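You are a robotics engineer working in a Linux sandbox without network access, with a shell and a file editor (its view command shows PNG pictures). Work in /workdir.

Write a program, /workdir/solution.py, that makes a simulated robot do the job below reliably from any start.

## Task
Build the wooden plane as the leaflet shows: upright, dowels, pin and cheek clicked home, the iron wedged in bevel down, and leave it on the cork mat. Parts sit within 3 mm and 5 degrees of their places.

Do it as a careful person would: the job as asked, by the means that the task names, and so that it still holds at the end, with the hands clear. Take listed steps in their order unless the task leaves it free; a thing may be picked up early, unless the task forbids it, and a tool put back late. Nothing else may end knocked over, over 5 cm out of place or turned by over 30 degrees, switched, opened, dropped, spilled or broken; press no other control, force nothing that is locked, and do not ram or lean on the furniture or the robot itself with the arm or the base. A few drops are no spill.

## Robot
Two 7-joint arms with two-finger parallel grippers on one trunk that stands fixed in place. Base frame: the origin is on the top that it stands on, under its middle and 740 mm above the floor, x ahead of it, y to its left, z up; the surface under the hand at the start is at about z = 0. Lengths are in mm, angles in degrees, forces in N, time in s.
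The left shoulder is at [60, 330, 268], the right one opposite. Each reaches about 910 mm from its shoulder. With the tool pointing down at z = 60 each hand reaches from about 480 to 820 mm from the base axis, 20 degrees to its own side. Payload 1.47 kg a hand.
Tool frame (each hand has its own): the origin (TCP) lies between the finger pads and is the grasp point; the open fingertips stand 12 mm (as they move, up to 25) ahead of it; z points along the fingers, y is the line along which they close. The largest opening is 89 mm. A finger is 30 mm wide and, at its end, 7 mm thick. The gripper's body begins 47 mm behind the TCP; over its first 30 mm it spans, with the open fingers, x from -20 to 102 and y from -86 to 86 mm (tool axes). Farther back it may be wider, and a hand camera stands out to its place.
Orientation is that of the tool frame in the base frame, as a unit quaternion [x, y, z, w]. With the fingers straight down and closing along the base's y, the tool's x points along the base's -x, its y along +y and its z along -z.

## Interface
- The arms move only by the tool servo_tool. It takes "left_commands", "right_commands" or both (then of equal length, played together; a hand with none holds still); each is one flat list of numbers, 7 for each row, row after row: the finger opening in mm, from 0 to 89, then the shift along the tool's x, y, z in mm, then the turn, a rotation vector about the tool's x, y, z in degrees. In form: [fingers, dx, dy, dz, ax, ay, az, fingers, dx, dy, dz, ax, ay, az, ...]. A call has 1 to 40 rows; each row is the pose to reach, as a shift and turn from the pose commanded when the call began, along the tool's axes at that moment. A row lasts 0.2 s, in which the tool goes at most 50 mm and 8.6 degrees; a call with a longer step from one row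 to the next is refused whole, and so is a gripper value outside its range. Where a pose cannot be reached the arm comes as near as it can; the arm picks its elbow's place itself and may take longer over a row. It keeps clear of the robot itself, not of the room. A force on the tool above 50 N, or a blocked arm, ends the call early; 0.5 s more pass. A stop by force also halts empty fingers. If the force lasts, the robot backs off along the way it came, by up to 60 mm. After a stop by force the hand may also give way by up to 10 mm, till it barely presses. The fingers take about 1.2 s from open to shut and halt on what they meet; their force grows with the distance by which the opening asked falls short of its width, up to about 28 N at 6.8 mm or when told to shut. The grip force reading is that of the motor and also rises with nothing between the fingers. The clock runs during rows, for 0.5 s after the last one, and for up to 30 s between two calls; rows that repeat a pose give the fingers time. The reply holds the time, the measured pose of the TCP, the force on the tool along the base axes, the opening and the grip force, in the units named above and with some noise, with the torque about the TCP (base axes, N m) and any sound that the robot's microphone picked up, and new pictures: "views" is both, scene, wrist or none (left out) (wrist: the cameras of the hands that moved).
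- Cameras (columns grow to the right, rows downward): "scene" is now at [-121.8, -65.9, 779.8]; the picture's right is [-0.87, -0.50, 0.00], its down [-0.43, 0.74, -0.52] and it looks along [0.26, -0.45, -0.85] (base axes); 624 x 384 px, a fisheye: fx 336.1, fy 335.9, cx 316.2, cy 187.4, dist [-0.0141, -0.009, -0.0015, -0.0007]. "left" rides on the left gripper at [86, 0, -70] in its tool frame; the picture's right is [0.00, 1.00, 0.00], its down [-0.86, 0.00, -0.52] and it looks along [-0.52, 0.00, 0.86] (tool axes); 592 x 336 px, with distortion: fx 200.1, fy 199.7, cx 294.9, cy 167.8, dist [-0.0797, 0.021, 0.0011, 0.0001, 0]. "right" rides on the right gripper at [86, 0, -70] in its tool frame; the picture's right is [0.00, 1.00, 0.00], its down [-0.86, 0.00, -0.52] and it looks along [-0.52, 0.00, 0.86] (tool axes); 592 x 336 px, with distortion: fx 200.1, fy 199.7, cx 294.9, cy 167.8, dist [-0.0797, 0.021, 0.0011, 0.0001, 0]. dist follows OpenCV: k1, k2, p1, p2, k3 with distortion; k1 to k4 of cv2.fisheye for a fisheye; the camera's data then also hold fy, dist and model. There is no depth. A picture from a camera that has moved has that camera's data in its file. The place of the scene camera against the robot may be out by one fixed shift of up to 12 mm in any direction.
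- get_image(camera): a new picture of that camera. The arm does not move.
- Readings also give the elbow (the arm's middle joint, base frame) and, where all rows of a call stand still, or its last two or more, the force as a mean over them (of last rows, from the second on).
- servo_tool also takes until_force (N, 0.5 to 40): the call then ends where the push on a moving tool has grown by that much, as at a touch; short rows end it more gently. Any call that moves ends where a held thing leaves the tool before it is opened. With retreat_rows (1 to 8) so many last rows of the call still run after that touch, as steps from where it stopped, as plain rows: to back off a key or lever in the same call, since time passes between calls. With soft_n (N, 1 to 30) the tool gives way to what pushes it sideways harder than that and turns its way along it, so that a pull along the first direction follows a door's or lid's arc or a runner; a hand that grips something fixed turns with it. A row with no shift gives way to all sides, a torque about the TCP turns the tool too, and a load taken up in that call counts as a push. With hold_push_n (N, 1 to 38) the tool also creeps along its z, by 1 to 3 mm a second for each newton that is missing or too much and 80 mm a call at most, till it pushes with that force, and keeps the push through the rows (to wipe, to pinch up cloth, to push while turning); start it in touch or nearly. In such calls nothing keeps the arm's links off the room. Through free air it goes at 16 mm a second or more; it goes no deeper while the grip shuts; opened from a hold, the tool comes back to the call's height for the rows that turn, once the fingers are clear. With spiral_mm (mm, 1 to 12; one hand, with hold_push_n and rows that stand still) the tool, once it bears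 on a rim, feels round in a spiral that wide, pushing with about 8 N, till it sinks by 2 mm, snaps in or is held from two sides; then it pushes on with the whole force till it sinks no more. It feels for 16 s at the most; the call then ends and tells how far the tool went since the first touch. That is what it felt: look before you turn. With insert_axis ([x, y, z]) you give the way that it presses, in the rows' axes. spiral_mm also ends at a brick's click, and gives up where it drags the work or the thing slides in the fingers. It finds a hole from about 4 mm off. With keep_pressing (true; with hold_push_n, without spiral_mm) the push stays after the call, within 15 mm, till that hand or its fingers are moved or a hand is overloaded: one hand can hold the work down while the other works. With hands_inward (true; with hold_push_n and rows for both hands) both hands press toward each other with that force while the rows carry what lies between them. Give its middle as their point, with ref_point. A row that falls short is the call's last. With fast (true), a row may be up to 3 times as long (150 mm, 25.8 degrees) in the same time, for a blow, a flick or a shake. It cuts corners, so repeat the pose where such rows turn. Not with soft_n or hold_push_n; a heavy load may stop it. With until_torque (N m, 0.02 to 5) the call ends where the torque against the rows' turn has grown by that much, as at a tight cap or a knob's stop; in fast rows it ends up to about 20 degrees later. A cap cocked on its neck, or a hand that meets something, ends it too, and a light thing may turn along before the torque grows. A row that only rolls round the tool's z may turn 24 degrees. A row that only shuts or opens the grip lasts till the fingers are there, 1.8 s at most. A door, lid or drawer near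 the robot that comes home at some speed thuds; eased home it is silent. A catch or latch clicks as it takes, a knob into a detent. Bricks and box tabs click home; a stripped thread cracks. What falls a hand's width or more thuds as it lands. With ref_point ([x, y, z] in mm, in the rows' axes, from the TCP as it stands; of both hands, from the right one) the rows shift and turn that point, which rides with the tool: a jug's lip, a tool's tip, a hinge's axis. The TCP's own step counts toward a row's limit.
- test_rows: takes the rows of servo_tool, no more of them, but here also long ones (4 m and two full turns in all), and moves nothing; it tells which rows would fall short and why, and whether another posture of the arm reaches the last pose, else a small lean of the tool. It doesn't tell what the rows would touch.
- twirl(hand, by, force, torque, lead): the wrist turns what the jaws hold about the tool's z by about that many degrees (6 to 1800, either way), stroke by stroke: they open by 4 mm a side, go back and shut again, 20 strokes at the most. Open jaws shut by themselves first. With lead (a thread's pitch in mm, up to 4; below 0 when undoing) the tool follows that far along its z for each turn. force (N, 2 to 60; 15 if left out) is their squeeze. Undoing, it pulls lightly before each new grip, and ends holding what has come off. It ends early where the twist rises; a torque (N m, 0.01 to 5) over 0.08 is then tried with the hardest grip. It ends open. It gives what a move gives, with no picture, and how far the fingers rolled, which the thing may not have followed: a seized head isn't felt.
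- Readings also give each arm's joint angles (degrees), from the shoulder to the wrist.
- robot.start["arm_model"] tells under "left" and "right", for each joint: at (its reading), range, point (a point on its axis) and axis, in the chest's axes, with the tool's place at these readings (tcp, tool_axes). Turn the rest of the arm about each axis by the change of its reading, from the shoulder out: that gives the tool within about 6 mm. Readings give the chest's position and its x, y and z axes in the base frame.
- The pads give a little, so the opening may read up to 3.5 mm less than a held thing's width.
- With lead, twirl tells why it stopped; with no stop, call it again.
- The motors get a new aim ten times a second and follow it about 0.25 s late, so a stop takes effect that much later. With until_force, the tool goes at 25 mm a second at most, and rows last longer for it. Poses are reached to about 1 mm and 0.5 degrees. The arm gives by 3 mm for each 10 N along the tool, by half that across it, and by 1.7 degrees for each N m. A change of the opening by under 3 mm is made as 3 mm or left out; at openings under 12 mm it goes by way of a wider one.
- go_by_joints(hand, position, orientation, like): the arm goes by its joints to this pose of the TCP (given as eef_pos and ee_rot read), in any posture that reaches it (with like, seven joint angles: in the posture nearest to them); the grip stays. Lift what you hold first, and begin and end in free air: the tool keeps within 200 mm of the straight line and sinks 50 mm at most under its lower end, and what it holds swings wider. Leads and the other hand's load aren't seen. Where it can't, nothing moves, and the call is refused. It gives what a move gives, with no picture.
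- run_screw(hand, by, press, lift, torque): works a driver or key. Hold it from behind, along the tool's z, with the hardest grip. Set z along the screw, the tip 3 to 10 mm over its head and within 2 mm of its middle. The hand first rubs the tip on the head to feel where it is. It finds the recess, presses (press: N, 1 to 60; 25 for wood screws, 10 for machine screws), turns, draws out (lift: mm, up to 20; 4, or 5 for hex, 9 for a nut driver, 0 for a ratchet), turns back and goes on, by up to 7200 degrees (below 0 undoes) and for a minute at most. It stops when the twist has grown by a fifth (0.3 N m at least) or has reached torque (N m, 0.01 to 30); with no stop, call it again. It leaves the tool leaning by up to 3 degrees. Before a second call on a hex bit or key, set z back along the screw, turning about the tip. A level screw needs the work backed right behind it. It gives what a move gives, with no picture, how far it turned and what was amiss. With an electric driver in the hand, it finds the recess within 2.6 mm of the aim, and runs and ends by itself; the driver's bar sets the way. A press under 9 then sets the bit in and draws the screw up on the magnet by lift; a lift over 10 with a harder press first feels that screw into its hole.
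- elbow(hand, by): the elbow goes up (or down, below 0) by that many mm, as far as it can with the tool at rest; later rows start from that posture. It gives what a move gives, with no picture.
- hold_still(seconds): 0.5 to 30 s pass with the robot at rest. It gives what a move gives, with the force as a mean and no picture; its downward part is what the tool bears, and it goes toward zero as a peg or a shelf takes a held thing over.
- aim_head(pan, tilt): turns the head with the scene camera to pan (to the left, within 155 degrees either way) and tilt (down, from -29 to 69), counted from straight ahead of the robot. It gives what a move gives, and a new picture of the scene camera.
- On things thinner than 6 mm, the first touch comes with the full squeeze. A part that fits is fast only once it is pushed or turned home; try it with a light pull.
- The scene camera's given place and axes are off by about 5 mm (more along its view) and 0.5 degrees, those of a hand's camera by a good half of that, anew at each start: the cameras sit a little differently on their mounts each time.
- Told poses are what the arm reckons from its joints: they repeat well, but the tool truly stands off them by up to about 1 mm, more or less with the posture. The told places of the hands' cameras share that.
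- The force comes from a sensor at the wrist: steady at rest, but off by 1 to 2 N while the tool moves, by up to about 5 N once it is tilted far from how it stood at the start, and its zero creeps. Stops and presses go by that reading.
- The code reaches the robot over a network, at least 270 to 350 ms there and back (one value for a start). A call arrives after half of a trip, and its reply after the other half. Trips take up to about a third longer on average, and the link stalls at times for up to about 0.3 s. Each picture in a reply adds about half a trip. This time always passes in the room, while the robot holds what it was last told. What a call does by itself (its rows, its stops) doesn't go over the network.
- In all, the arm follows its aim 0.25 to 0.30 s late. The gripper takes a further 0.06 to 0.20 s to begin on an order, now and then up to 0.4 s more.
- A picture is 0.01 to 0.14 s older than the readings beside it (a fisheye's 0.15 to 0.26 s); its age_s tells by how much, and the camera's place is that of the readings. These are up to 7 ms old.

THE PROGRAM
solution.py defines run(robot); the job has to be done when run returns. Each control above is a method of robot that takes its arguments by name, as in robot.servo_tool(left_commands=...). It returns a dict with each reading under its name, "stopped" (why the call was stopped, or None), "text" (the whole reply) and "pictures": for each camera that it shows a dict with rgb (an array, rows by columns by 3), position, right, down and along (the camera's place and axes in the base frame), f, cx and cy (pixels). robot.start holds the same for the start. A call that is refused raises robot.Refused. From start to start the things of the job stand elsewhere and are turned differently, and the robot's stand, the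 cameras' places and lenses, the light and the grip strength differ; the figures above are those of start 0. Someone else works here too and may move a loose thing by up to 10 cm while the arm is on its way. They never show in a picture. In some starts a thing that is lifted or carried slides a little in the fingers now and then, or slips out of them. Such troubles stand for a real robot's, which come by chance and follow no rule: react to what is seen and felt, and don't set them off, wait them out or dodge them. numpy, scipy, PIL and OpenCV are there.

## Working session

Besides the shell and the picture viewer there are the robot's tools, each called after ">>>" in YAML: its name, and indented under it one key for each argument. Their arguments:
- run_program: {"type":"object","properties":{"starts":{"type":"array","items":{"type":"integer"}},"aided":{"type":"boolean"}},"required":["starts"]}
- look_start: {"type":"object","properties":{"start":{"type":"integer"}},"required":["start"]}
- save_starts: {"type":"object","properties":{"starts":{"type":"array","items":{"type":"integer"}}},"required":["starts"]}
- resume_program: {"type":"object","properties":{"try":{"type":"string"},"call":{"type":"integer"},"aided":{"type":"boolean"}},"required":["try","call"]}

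Start 0 reads:
time: 0.0
left_eef_pos: [389.5, -43.1, 278.5]
left_ee_rot: [0.001, 1.0, -0.001, 0.001]
left_wrist_force: [0.0, 0.0, 0.0]
left_wrist_torque: [0.0, 0.0, 0.0]
left_width: 88.8
left_grip_force: 0.1
left_joint angles: [43.2, 3.8, 5.5, 104.2, -0.4, 71.9, -131.2]
left_elbow: [109.0, 277.2, 556.9]
right_eef_pos: [66.0, -623.5, 289.0]
right_ee_rot: [0.0, 1.0, 0.0, 0.0]
right_wrist_force: [0.0, 0.0, 0.0]
right_wrist_torque: [0.0, 0.0, 0.0]
right_width: 88.8
right_grip_force: 0.1
right_joint angles: [-83.3, -36.9, -4.2, 139.3, -2.5, 77.6, 93.9]
right_elbow: [41.1, -196.9, 533.8]
chest position: [-0.1, 0.0, 268.1]
chest axes: [[1.0, 0.0, 0.0], [0.0, 1.0, 0.0], [0.0, 0.0, 1.0]]
head pan, tilt: [-59.9, 58.7]
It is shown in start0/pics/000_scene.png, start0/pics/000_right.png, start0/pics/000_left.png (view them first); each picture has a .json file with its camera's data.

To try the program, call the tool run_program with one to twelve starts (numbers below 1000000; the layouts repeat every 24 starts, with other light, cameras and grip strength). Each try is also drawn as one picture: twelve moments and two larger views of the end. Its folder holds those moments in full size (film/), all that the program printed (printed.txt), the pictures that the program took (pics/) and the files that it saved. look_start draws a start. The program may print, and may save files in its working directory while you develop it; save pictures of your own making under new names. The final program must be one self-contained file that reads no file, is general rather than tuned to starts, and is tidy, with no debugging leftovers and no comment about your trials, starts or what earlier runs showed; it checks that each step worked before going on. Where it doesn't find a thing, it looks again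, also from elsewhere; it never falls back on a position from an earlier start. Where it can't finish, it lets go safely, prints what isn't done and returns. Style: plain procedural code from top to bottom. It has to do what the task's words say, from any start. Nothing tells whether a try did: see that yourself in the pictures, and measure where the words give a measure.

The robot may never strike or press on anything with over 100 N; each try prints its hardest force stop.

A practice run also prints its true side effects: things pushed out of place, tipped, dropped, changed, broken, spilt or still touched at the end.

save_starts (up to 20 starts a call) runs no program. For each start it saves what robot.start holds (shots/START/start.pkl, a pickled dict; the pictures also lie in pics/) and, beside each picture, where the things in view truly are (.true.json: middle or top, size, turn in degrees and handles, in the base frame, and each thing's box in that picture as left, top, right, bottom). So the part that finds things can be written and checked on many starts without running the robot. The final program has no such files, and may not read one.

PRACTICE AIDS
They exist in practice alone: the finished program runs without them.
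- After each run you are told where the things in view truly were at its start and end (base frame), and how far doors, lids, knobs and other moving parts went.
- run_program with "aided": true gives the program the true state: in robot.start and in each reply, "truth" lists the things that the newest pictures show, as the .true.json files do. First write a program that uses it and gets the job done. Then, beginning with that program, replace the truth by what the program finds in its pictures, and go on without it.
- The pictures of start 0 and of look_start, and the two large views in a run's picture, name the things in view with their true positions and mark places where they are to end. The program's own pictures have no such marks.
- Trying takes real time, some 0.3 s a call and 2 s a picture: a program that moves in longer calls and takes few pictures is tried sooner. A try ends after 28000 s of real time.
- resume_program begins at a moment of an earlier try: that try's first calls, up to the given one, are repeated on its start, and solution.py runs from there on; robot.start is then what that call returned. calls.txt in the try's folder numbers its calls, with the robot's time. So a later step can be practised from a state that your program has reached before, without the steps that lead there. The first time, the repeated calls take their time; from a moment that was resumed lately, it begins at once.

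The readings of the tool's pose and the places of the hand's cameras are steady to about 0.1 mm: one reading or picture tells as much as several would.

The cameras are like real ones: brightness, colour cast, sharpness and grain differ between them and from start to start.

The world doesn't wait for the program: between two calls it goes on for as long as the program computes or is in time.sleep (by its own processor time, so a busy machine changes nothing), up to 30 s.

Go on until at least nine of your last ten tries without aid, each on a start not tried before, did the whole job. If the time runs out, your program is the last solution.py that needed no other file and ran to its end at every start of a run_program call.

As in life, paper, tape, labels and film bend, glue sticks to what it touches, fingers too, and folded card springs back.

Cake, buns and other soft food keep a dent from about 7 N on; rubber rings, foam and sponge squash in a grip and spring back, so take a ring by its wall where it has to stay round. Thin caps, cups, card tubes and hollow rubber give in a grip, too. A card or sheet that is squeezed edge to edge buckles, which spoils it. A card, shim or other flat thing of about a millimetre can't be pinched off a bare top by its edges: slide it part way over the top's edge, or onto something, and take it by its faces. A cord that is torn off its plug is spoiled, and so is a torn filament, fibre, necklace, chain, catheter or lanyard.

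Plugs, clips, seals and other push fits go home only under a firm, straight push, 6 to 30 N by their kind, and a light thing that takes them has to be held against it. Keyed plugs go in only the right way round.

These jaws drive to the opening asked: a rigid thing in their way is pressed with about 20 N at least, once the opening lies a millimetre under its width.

```bash
cd /workdir; ls -laR . | head -50; cat start0/pics/*.json; nproc; free -g; python3 -V; pip list 2>/dev/null
```

```text
.:
total 16
drwxr-xr-x  4 agent agent 4096 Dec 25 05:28 .
drwxr-xr-x 22 root  root  4096 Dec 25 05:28 ..
drwxr-xr-x  2 agent agent 4096 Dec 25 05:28 pics
drwxr-xr-x  3 agent agent 4096 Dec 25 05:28 start0

./pics:
total 8
drwxr-xr-x 2 agent agent 4096 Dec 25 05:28 .
drwxr-xr-x 4 agent agent 4096 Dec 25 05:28 ..

./start0:
total 12
drwxr-xr-x 3 agent agent 4096 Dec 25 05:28 .
drwxr-xr-x 4 agent agent 4096 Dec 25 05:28 ..
drwxr-xr-x 2 agent agent 4096 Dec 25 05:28 pics

./start0/pics:
total 872
drwxr-xr-x 2 agent agent   4096 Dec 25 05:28 .
drwxr-xr-x 3 agent agent   4096 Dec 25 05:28 ..
-rw-r--r-- 1 agent agent    270 Jan  1  1970 000_left.json
-rw-r--r-- 1 agent agent 309600 Jan  1  1970 000_left.png
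-rw-r--r-- 1 agent agent    270 Jan  1  1970 000_right.json
-rw-r--r-- 1 agent agent 270197 Jan  1  1970 000_right.png
-rw-r--r-- 1 agent agent    275 Jan  1  1970 000_scene.json
-rw-r--r-- 1 agent agent 288057 Jan  1  1970 000_scene.png
{"position": [303.8, -42.6, 348.6], "right": [0.0026, 1.0, -0.0007], "down": [0.8557, -0.0018, 0.5175], "along": [0.5175, -0.002, -0.8557], "f": 200.1, "cx": 294.9, "cy": 167.8, "fy": 199.7, "dist": [-0.0797, 0.021, 0.0011, 0.0001, 0], "model": "radial", "age_s": 0.043}{"position": [-19.7, -624.5, 359.6], "right": [0.0011, 1.0, 0.0009], "down": [0.8561, -0.0014, 0.5167], "along": [0.5167, 0.0003, -0.8561], "f": 200.1, "cx": 294.9, "cy": 167.8, "fy": 199.7, "dist": [-0.0797, 0.021, 0.0011, 0.0001, 0], "model": "radial", "age_s": 0.033}{"position": [-121.8, -65.9, 779.8], "right": [-0.8652, -0.5014, 0.0], "down": [-0.4284, 0.7392, -0.5196], "along": [0.2606, -0.4496, -0.8544], "f": 336.1, "cx": 316.2, "cy": 187.4, "fy": 335.9, "dist": [-0.0141, -0.009, -0.0015, -0.0007], "model": "fisheye", "age_s": 0.181}2
               total        used        free      shared  buff/cache   available
Mem:               3           0           3           0           0           3
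Swap:              0           0           0
Python 3.13.15
```

View /workdir/start0/pics/000_scene.png

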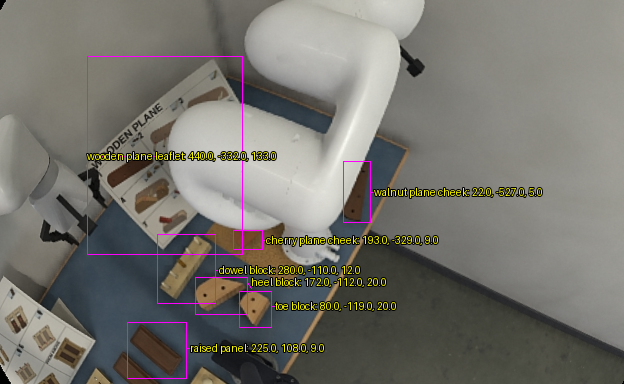

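View /workdir/start0/pics/000_right.png

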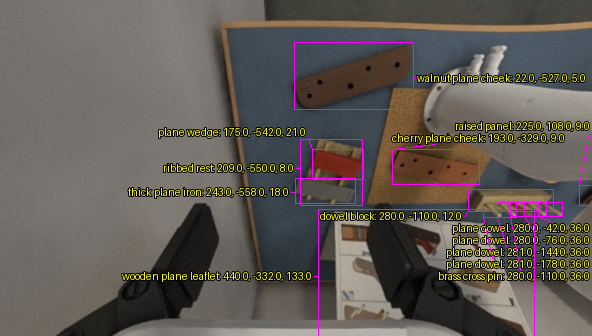

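View /workdir/start0/pics/000_left.png

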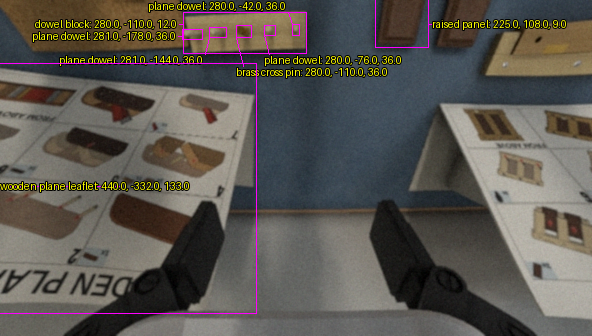

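>>> save_starts:
  starts: [0,1,2,3,4,5,6,7,8,9,10,11]

```text
shots/0: start.pkl, pics/000_scene.true.json, pics/000_right.true.json, pics/000_left.true.json
shots/1: start.pkl, pics/000_scene.true.json, pics/000_right.true.json, pics/000_left.true.json
shots/2: start.pkl, pics/000_scene.true.json, pics/000_right.true.json, pics/000_left.true.json
shots/3: start.pkl, pics/000_scene.true.json, pics/000_right.true.json, pics/000_left.true.json
shots/4: start.pkl, pics/000_scene.true.json, pics/000_right.true.json, pics/000_left.true.json
shots/5: start.pkl, pics/000_scene.true.json, pics/000_right.true.json, pics/000_left.true.json
shots/6: start.pkl, pics/000_scene.true.json, pics/000_right.true.json, pics/000_left.true.json
shots/7: start.pkl, pics/000_scene.true.json, pics/000_right.true.json, pics/000_left.true.json
shots/8: start.pkl, pics/000_scene.true.json, pics/000_right.true.json, pics/000_left.true.json
shots/9: start.pkl, pics/000_scene.true.json, pics/000_right.true.json, pics/000_left.true.json
shots/10: start.pkl, pics/000_scene.true.json, pics/000_right.true.json, pics/000_left.true.json
shots/11: start.pkl, pics/000_scene.true.json, pics/000_right.true.json, pics/000_left.true.json
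```

>>> look_start:
  start: 1

```text
time: 0.0
left_eef_pos: [385.4, -66.9, 322.9]
left_ee_rot: [0.0, 1.0, 0.0, 0.0]
left_wrist_force: [0.0, 0.0, 0.0]
left_wrist_torque: [0.0, 0.0, 0.0]
left_width: 88.8
left_grip_force: 0.1
left_joint angles: [45.7, 6.8, 5.4, 93.2, -0.6, 80.0, -128.9]
left_elbow: [117.1, 265.2, 553.0]
right_eef_pos: [65.9, -623.8, 288.3]
right_ee_rot: [0.0, 1.0, 0.0, 0.0]
right_wrist_force: [0.0, 0.0, 0.0]
right_wrist_torque: [0.0, 0.0, 0.0]
right_width: 88.8
right_grip_force: 0.0
right_joint angles: [-87.0, -36.8, -1.4, 139.4, -0.9, 77.4, 92.1]
right_elbow: [52.1, -197.0, 534.0]
chest position: [-0.0, 0.0, 268.0]
chest axes: [[1.0, 0.0, 0.0], [0.0, 1.0, 0.0], [0.0, 0.0, 1.0]]
head pan, tilt: [-61.7, 67.7]
pictures: runs/002_start1/pics/000_scene.png, runs/002_start1/pics/000_right.png, runs/002_start1/pics/000_left.png
```

```bash
cd /workdir; cat shots/0/pics/000_scene.true.json; echo; cat shots/0/pics/000_right.true.json; echo; python3 -c "
import pickle
d=pickle.load(open('shots/0/start.pkl','rb'))
for k,v in d.items():
    if k=='pictures':
        for c,p in v.items(): print(c,{kk:(vv if kk!='rgb' else vv.shape) for kk,vv in p.items()})
    else: print(k,repr(v))
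"; python3 -c "import cv2,scipy,numpy,PIL;print(cv2.__version__,scipy.__version__,numpy.__version__,PIL.__version__)"; python3 -c "import matplotlib"
```

```text
{"time_s": 0.0, "things": [{"name": "cork mat", "top": [165.0, -330.0, 4.0], "size": [246.0, 256.0], "yaw": -90.0}, {"name": "cherry plane cheek", "centre": [193.0, -329.0, 9.0], "size": [190.0, 52.0, 9.0], "yaw": -100.0, "tilt": 0, "foot_top_z": [4.0, 13.0], "box": [233, 230, 262, 249]}, {"name": "heel block", "centre": [172.0, -112.0, 20.0], "size": [115.0, 52.0, 40.0], "yaw": -115.0, "tilt": 0, "foot_top_z": [0.0, 40.0], "box": [195, 277, 247, 314]}, {"name": "toe block", "centre": [80.0, -119.0, 20.0], "size": [67.0, 52.0, 40.0], "yaw": -89.0, "tilt": 0, "foot_top_z": [0.0, 40.0], "box": [239, 291, 271, 327]}, {"name": "thick plane iron", "centre": [243.0, -558.0, 18.0], "size": [124.0, 38.0, 4.0], "yaw": -104.0, "tilt": 0, "foot_top_z": [16.0, 20.0]}, {"name": "plane wedge", "centre": [175.0, -542.0, 21.0], "size": [90.0, 38.0, 19.0], "yaw": -104.0, "tilt": 5, "foot_top_z": [8.0, 35.0]}, {"name": "plane dowel", "centre": [280.0, -42.0, 36.0], "size": [8.0, 8.0, 55.0], "yaw": -89.0, "tilt": 0, "foot_top_z": [8.0, 63.0]}, {"name": "plane dowel", "centre": [280.0, -76.0, 36.0], "size": [8.0, 8.0, 55.0], "yaw": -89.0, "tilt": 0, "foot_top_z": [8.0, 63.0]}, {"name": "plane dowel", "centre": [281.0, -144.0, 36.0], "size": [8.0, 8.0, 55.0], "yaw": -89.0, "tilt": 0, "foot_top_z": [8.0, 63.0]}, {"name": "plane dowel", "centre": [281.0, -178.0, 36.0], "size": [8.0, 8.0, 55.0], "yaw": -89.0, "tilt": 0, "foot_top_z": [8.0, 63.0]}, {"name": "brass cross pin", "centre": [280.0, -110.0, 36.0], "size": [10.0, 10.0, 55.0], "yaw": -89.0, "tilt": 0, "foot_top_z": [8.0, 63.0]}, {"name": "walnut plane cheek", "centre": [22.0,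 -527.0, 5.0], "size": [190.0, 52.0, 9.0], "yaw": -72.0, "tilt": 0, "foot_top_z": [0.0, 9.0], "box": [343, 161, 370, 222]}, {"name": "dowel block", "centre": [280.0, -110.0, 12.0], "size": [164.0, 44.0, 24.0], "yaw": -89.0, "tilt": 0, "foot_top_z": [0.0, 24.0], "box": [157, 234, 215, 303]}, {"name": "ribbed rest", "centre": [209.0, -550.0, 8.0], "size": [90.0, 140.0, 16.0], "yaw": -104.0, "tilt": 0, "foot_top_z": [0.0, 16.0]}, {"name": "raised panel", "centre": [225.0, 108.0, 9.0], "size": [58.0, 140.0, 18.0], "yaw": -90.0, "tilt": 0, "foot_top_z": [0.0, 18.0], "box": [127, 322, 186, 378]}, {"name": "wooden plane leaflet", "centre": [440.0, -332.0, 133.0], "size": [420.0, 193.0, 265.0], "yaw": -97.0, "tilt": 0, "foot_top_z": [0.0, 265.0], "box": [87, 56, 242, 254]}]}
{"time_s": 0.0, "things": [{"name": "cork mat", "top": [165.0, -330.0, 4.0], "size": [246.0, 256.0], "yaw": -90.0}, {"name": "cherry plane cheek", "centre": [193.0, -329.0, 9.0], "size": [190.0, 52.0, 9.0], "yaw": -100.0, "tilt": 0, "foot_top_z": [4.0, 13.0], "box": [392, 149, 479, 184]}, {"name": "heel block", "centre": [172.0, -112.0, 20.0], "size": [115.0, 52.0, 40.0], "yaw": -115.0, "tilt": 0, "foot_top_z": [0.0, 40.0]}, {"name": "toe block", "centre": [80.0, -119.0, 20.0], "size": [67.0, 52.0, 40.0], "yaw": -89.0, "tilt": 0, "foot_top_z": [0.0, 40.0]}, {"name": "thick plane iron", "centre": [243.0, -558.0, 18.0], "size": [124.0, 38.0, 4.0], "yaw": -104.0, "tilt": 0, "foot_top_z": [16.0, 20.0], "box": [295, 178, 355, 203]}, {"name": "plane wedge", "centre": [175.0, -542.0, 21.0], "size": [90.0, 38.0, 19.0], "yaw": -104.0, "tilt": 5, "foot_top_z": [8.0, 35.0], "box": [312, 149, 363, 179]}, {"name": "plane dowel", "centre": [280.0, -42.0, 36.0], "size": [8.0, 8.0, 55.0], "yaw": -89.0, "tilt": 0, "foot_top_z":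 [8.0, 63.0], "box": [538, 202, 562, 216]}, {"name": "plane dowel", "centre": [280.0, -76.0, 36.0], "size": [8.0, 8.0, 55.0], "yaw": -89.0, "tilt": 0, "foot_top_z": [8.0, 63.0], "box": [524, 202, 546, 216]}, {"name": "plane dowel", "centre": [281.0, -144.0, 36.0], "size": [8.0, 8.0, 55.0], "yaw": -89.0, "tilt": 0, "foot_top_z": [8.0, 63.0], "box": [497, 202, 516, 217]}, {"name": "plane dowel", "centre": [281.0, -178.0, 36.0], "size": [8.0, 8.0, 55.0], "yaw": -89.0, "tilt": 0, "foot_top_z": [8.0, 63.0], "box": [483, 203, 501, 217]}, {"name": "brass cross pin", "centre": [280.0, -110.0, 36.0], "size": [10.0, 10.0, 55.0], "yaw": -89.0, "tilt": 0, "foot_top_z": [8.0, 63.0], "box": [510, 202, 531, 216]}, {"name": "walnut plane cheek", "centre": [22.0, -527.0, 5.0], "size": [190.0, 52.0, 9.0], "yaw": -72.0, "tilt": 0, "foot_top_z": [0.0, 9.0], "box": [294, 42, 413, 109]}, {"name": "dowel block", "centre": [280.0, -110.0, 12.0], "size": [164.0, 44.0, 24.0], "yaw": -89.0, "tilt": 0, "foot_top_z": [0.0, 24.0], "box": [468, 189, 553, 211]}, {"name": "ribbed rest", "centre": [209.0, -550.0, 8.0], "size": [90.0, 140.0, 16.0], "yaw": -104.0, "tilt": 0, "foot_top_z": [0.0, 16.0], "box": [300, 139, 362, 205]}, {"name": "raised panel", "centre": [225.0, 108.0, 9.0], "size": [58.0, 140.0, 18.0], "yaw": -90.0, "tilt": 0, "foot_top_z": [0.0, 18.0], "box": [579, 185, 599, 205]}, {"name": "wooden plane leaflet", "centre": [440.0, -332.0, 133.0], "size": [420.0, 193.0, 265.0], "yaw": -97.0, "tilt": 0, "foot_top_z": [0.0, 265.0], "box": [318, 209, 534, 342]}]}
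stopped None
text 'time: 0.0\nleft_eef_pos: [389.5, -43.1, 278.5]\nleft_ee_rot: [0.001, 1.0, -0.001, 0.001]\nleft_wrist_force: [0.0, 0.0, 0.0]\nleft_wrist_torque: [0.0, 0.0, 0.0]\nleft_width: 88.8\nleft_grip_force: 0.1\nleft_joint angles: [43.2, 3.8, 5.5, 104.2, -0.4, 71.9, -131.2]\nleft_elbow: [109.0, 277.2, 556.9]\nright_eef_pos: [66.0, -623.5, 289.0]\nright_ee_rot: [0.0, 1.0, 0.0, 0.0]\nright_wrist_force: [0.0, 0.0, 0.0]\nright_wrist_torque: [0.0, 0.0, 0.0]\nright_width: 88.8\nright_grip_force: 0.1\nright_joint angles: [-83.3, -36.9, -4.2, 139.3, -2.5, 77.6, 93.9]\nright_elbow: [41.1, -196.9, 533.8]\nchest position: [-0.1, 0.0, 268.1]\nchest axes: [[1.0, 0.0, 0.0], [0.0, 1.0, 0.0], [0.0, 0.0, 1.0]]\nhead pan, tilt: [-59.9, 58.7]'
time 0.0
left_eef_pos [389.5, -43.1, 278.5]
left_ee_rot [0.001, 1.0, -0.001, 0.001]
left_wrist_force [0.0, 0.0, 0.0]
left_wrist_torque [0.0, 0.0, 0.0]
left_width 88.8
left_grip_force 0.1
left_joint angles [43.2, 3.8, 5.5, 104.2, -0.4, 71.9, -131.2]
left_elbow [109.0, 277.2, 556.9]
right_eef_pos [66.0, -623.5, 289.0]
right_ee_rot [0.0, 1.0, 0.0, 0.0]
right_wrist_force [0.0, 0.0, 0.0]
right_wrist_torque [0.0, 0.0, 0.0]
right_width 88.8
right_grip_force 0.1
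right_joint angles [-83.3, -36.9, -4.2, 139.3, -2.5, 77.6, 93.9]
right_elbow [41.1, -196.9, 533.8]
chest position [-0.1, 0.0, 268.1]
chest axes [[1.0, 0.0, 0.0], [0.0, 1.0, 0.0], [0.0, 0.0, 1.0]]
head pan, tilt [-59.9, 58.7]
scene {'position': array([-121.8,  -65.9,  779.8]), 'right': array([-0.8652, -0.5014,  0.    ]), 'down': array([-0.4284,  0.7392, -0.5196]), 'along': array([ 0.2606, -0.4496, -0.8544]), 'f': 336.1, 'cx': 316.2, 'cy': 187.4, 'fy': 335.9, 'dist': array([-0.0141, -0.009 , -0.0015, -0.0007]), 'model': 'fisheye', 'age_s': 0.181, 'rgb': (384, 624, 3)}
right {'position': array([ -19.7, -624.5,  359.6]), 'right': array([1.1e-03, 1.0e+00, 9.0e-04]), 'down': array([ 0.8561, -0.0014,  0.5167]), 'along': array([ 5.167e-01,  3.000e-04, -8.561e-01]), 'f': 200.1, 'cx': 294.9, 'cy': 167.8, 'fy': 199.7, 'dist': array([-0.0797,  0.021 ,  0.0011,  0.0001,  0.    ]), 'model': 'radial', 'age_s': 0.033, 'rgb': (336, 592, 3)}
left {'position': array([303.8, -42.6, 348.6]), 'right': array([ 2.6e-03,  1.0e+00, -7.0e-04]), 'down': array([ 0.8557, -0.0018,  0.5175]), 'along': array([ 0.5175, -0.002 , -0.8557]), 'f': 200.1, 'cx': 294.9, 'cy': 167.8, 'fy': 199.7, 'dist': array([-0.0797,  0.021 ,  0.0011,  0.0001,  0.    ]), 'model': 'radial', 'age_s': 0.043, 'rgb': (336, 592, 3)}
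arm_model {'left': {'at': [43.22, 3.77, 5.53, 104.19, -0.39, 71.94, -131.24], 'range': [[-175.0, 175.0], [-116.0, 118.0], [-175.0, 175.0], [-3.0, 181.0], [-175.0, 175.0], [-95.0, 178.0], [-175.0, 175.0]], 'point': [[60.0, 330.0, 0.0], [60.0, 330.0, 0.0], [74.1, 316.8, 292.4], [108.6, 277.4, 289.0], [339.1, 14.4, 257.2], [339.1, 14.4, 257.2], [389.2, -43.0, 160.3]], 'axis': [[0.0, 0.0, -1.0], [0.6848, 0.7288, 0.0], [-0.048, 0.0451, -0.9978], [0.7517, 0.6595, -0.0063], [-0.626, 0.7164, 0.3081], [0.7531, 0.658, 0.0001], [-0.0014, 0.0014, 1.0]], 'slides': [False, False, False, False, False, False, False], 'tcp': [389.4, -43.2, 10.5], 'tool_axes': [[-1.0, 0.0017, -0.0014], [0.0017, 1.0, -0.0014], [0.0014, -0.0014, -1.0]]}, 'right': {'at': [-83.29, -36.9, -4.2, 139.26, -2.55, 77.59, 93.89], 'range': [[-175.0, 175.0], [-116.0, 118.0], [-175.0, 175.0], [-3.0, 181.0], [-175.0, 175.0], [-95.0, 178.0], [-175.0, 175.0]], 'point': [[60.0, -330.0, 0.0], [60.0, -330.0, 0.0], [39.4, -155.3, 234.3], [40.5, -197.3, 265.8], [60.9, -547.9, 267.7], [60.9, -547.9, 267.7], [66.1, -623.7, 170.7]], 'axis': [[0.0, 0.0, 1.0], [0.9931, 0.1169, 0.0], [-0.0702, 0.5963, 0.7997], [0.9973, 0.0583, 0.044], [0.0665, -0.9743, -0.2151], [0.9977, 0.0679, 0.0006], [0.0006, 0.0002, -1.0]], 'slides': [False, False, False, False, False, False, False], 'tcp': [66.2, -623.6, 20.9], 'tool_axes': [[-1.0, -0.0001, -0.0006], [-0.0001, 1.0, 0.0002], [0.0006, 0.0002, -1.0]]}}
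4.12.0 1.16.1 2.3.5 12.3.0Traceback (most recent call last):
  File "<string>", line 1, in <module>
    import matplotlib
ModuleNotFoundError: No module named 'matplotlib'
```

View /workdir/runs/002_start1/pics/000_scene.png

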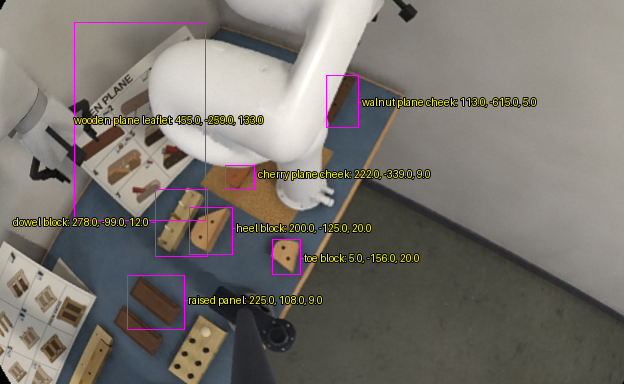

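View /workdir/runs/002_start1/pics/000_right.png

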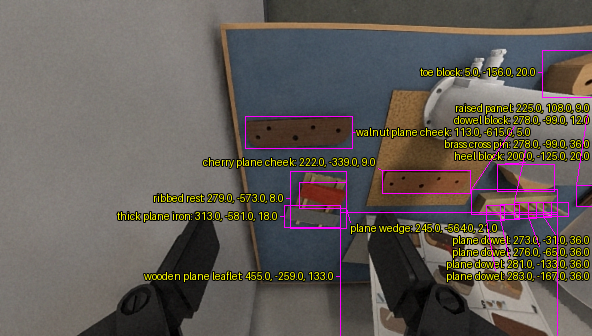

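>>> save_starts:
  starts: [12,13,14,15,16,17,18,19,20,21,22,23]

```text
shots/12: start.pkl, pics/000_scene.true.json, pics/000_right.true.json, pics/000_left.true.json
shots/13: start.pkl, pics/000_scene.true.json, pics/000_right.true.json, pics/000_left.true.json
shots/14: start.pkl, pics/000_scene.true.json, pics/000_right.true.json, pics/000_left.true.json
shots/15: start.pkl, pics/000_scene.true.json, pics/000_right.true.json, pics/000_left.true.json
shots/16: start.pkl, pics/000_scene.true.json, pics/000_right.true.json, pics/000_left.true.json
shots/17: start.pkl, pics/000_scene.true.json, pics/000_right.true.json, pics/000_left.true.json
shots/18: start.pkl, pics/000_scene.true.json, pics/000_right.true.json, pics/000_left.true.json
shots/19: start.pkl, pics/000_scene.true.json, pics/000_right.true.json, pics/000_left.true.json
shots/20: start.pkl, pics/000_scene.true.json, pics/000_right.true.json, pics/000_left.true.json
shots/21: start.pkl, pics/000_scene.true.json, pics/000_right.true.json, pics/000_left.true.json
shots/22: start.pkl, pics/000_scene.true.json, pics/000_right.true.json, pics/000_left.true.json
shots/23: start.pkl, pics/000_scene.true.json, pics/000_right.true.json, pics/000_left.true.json
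```

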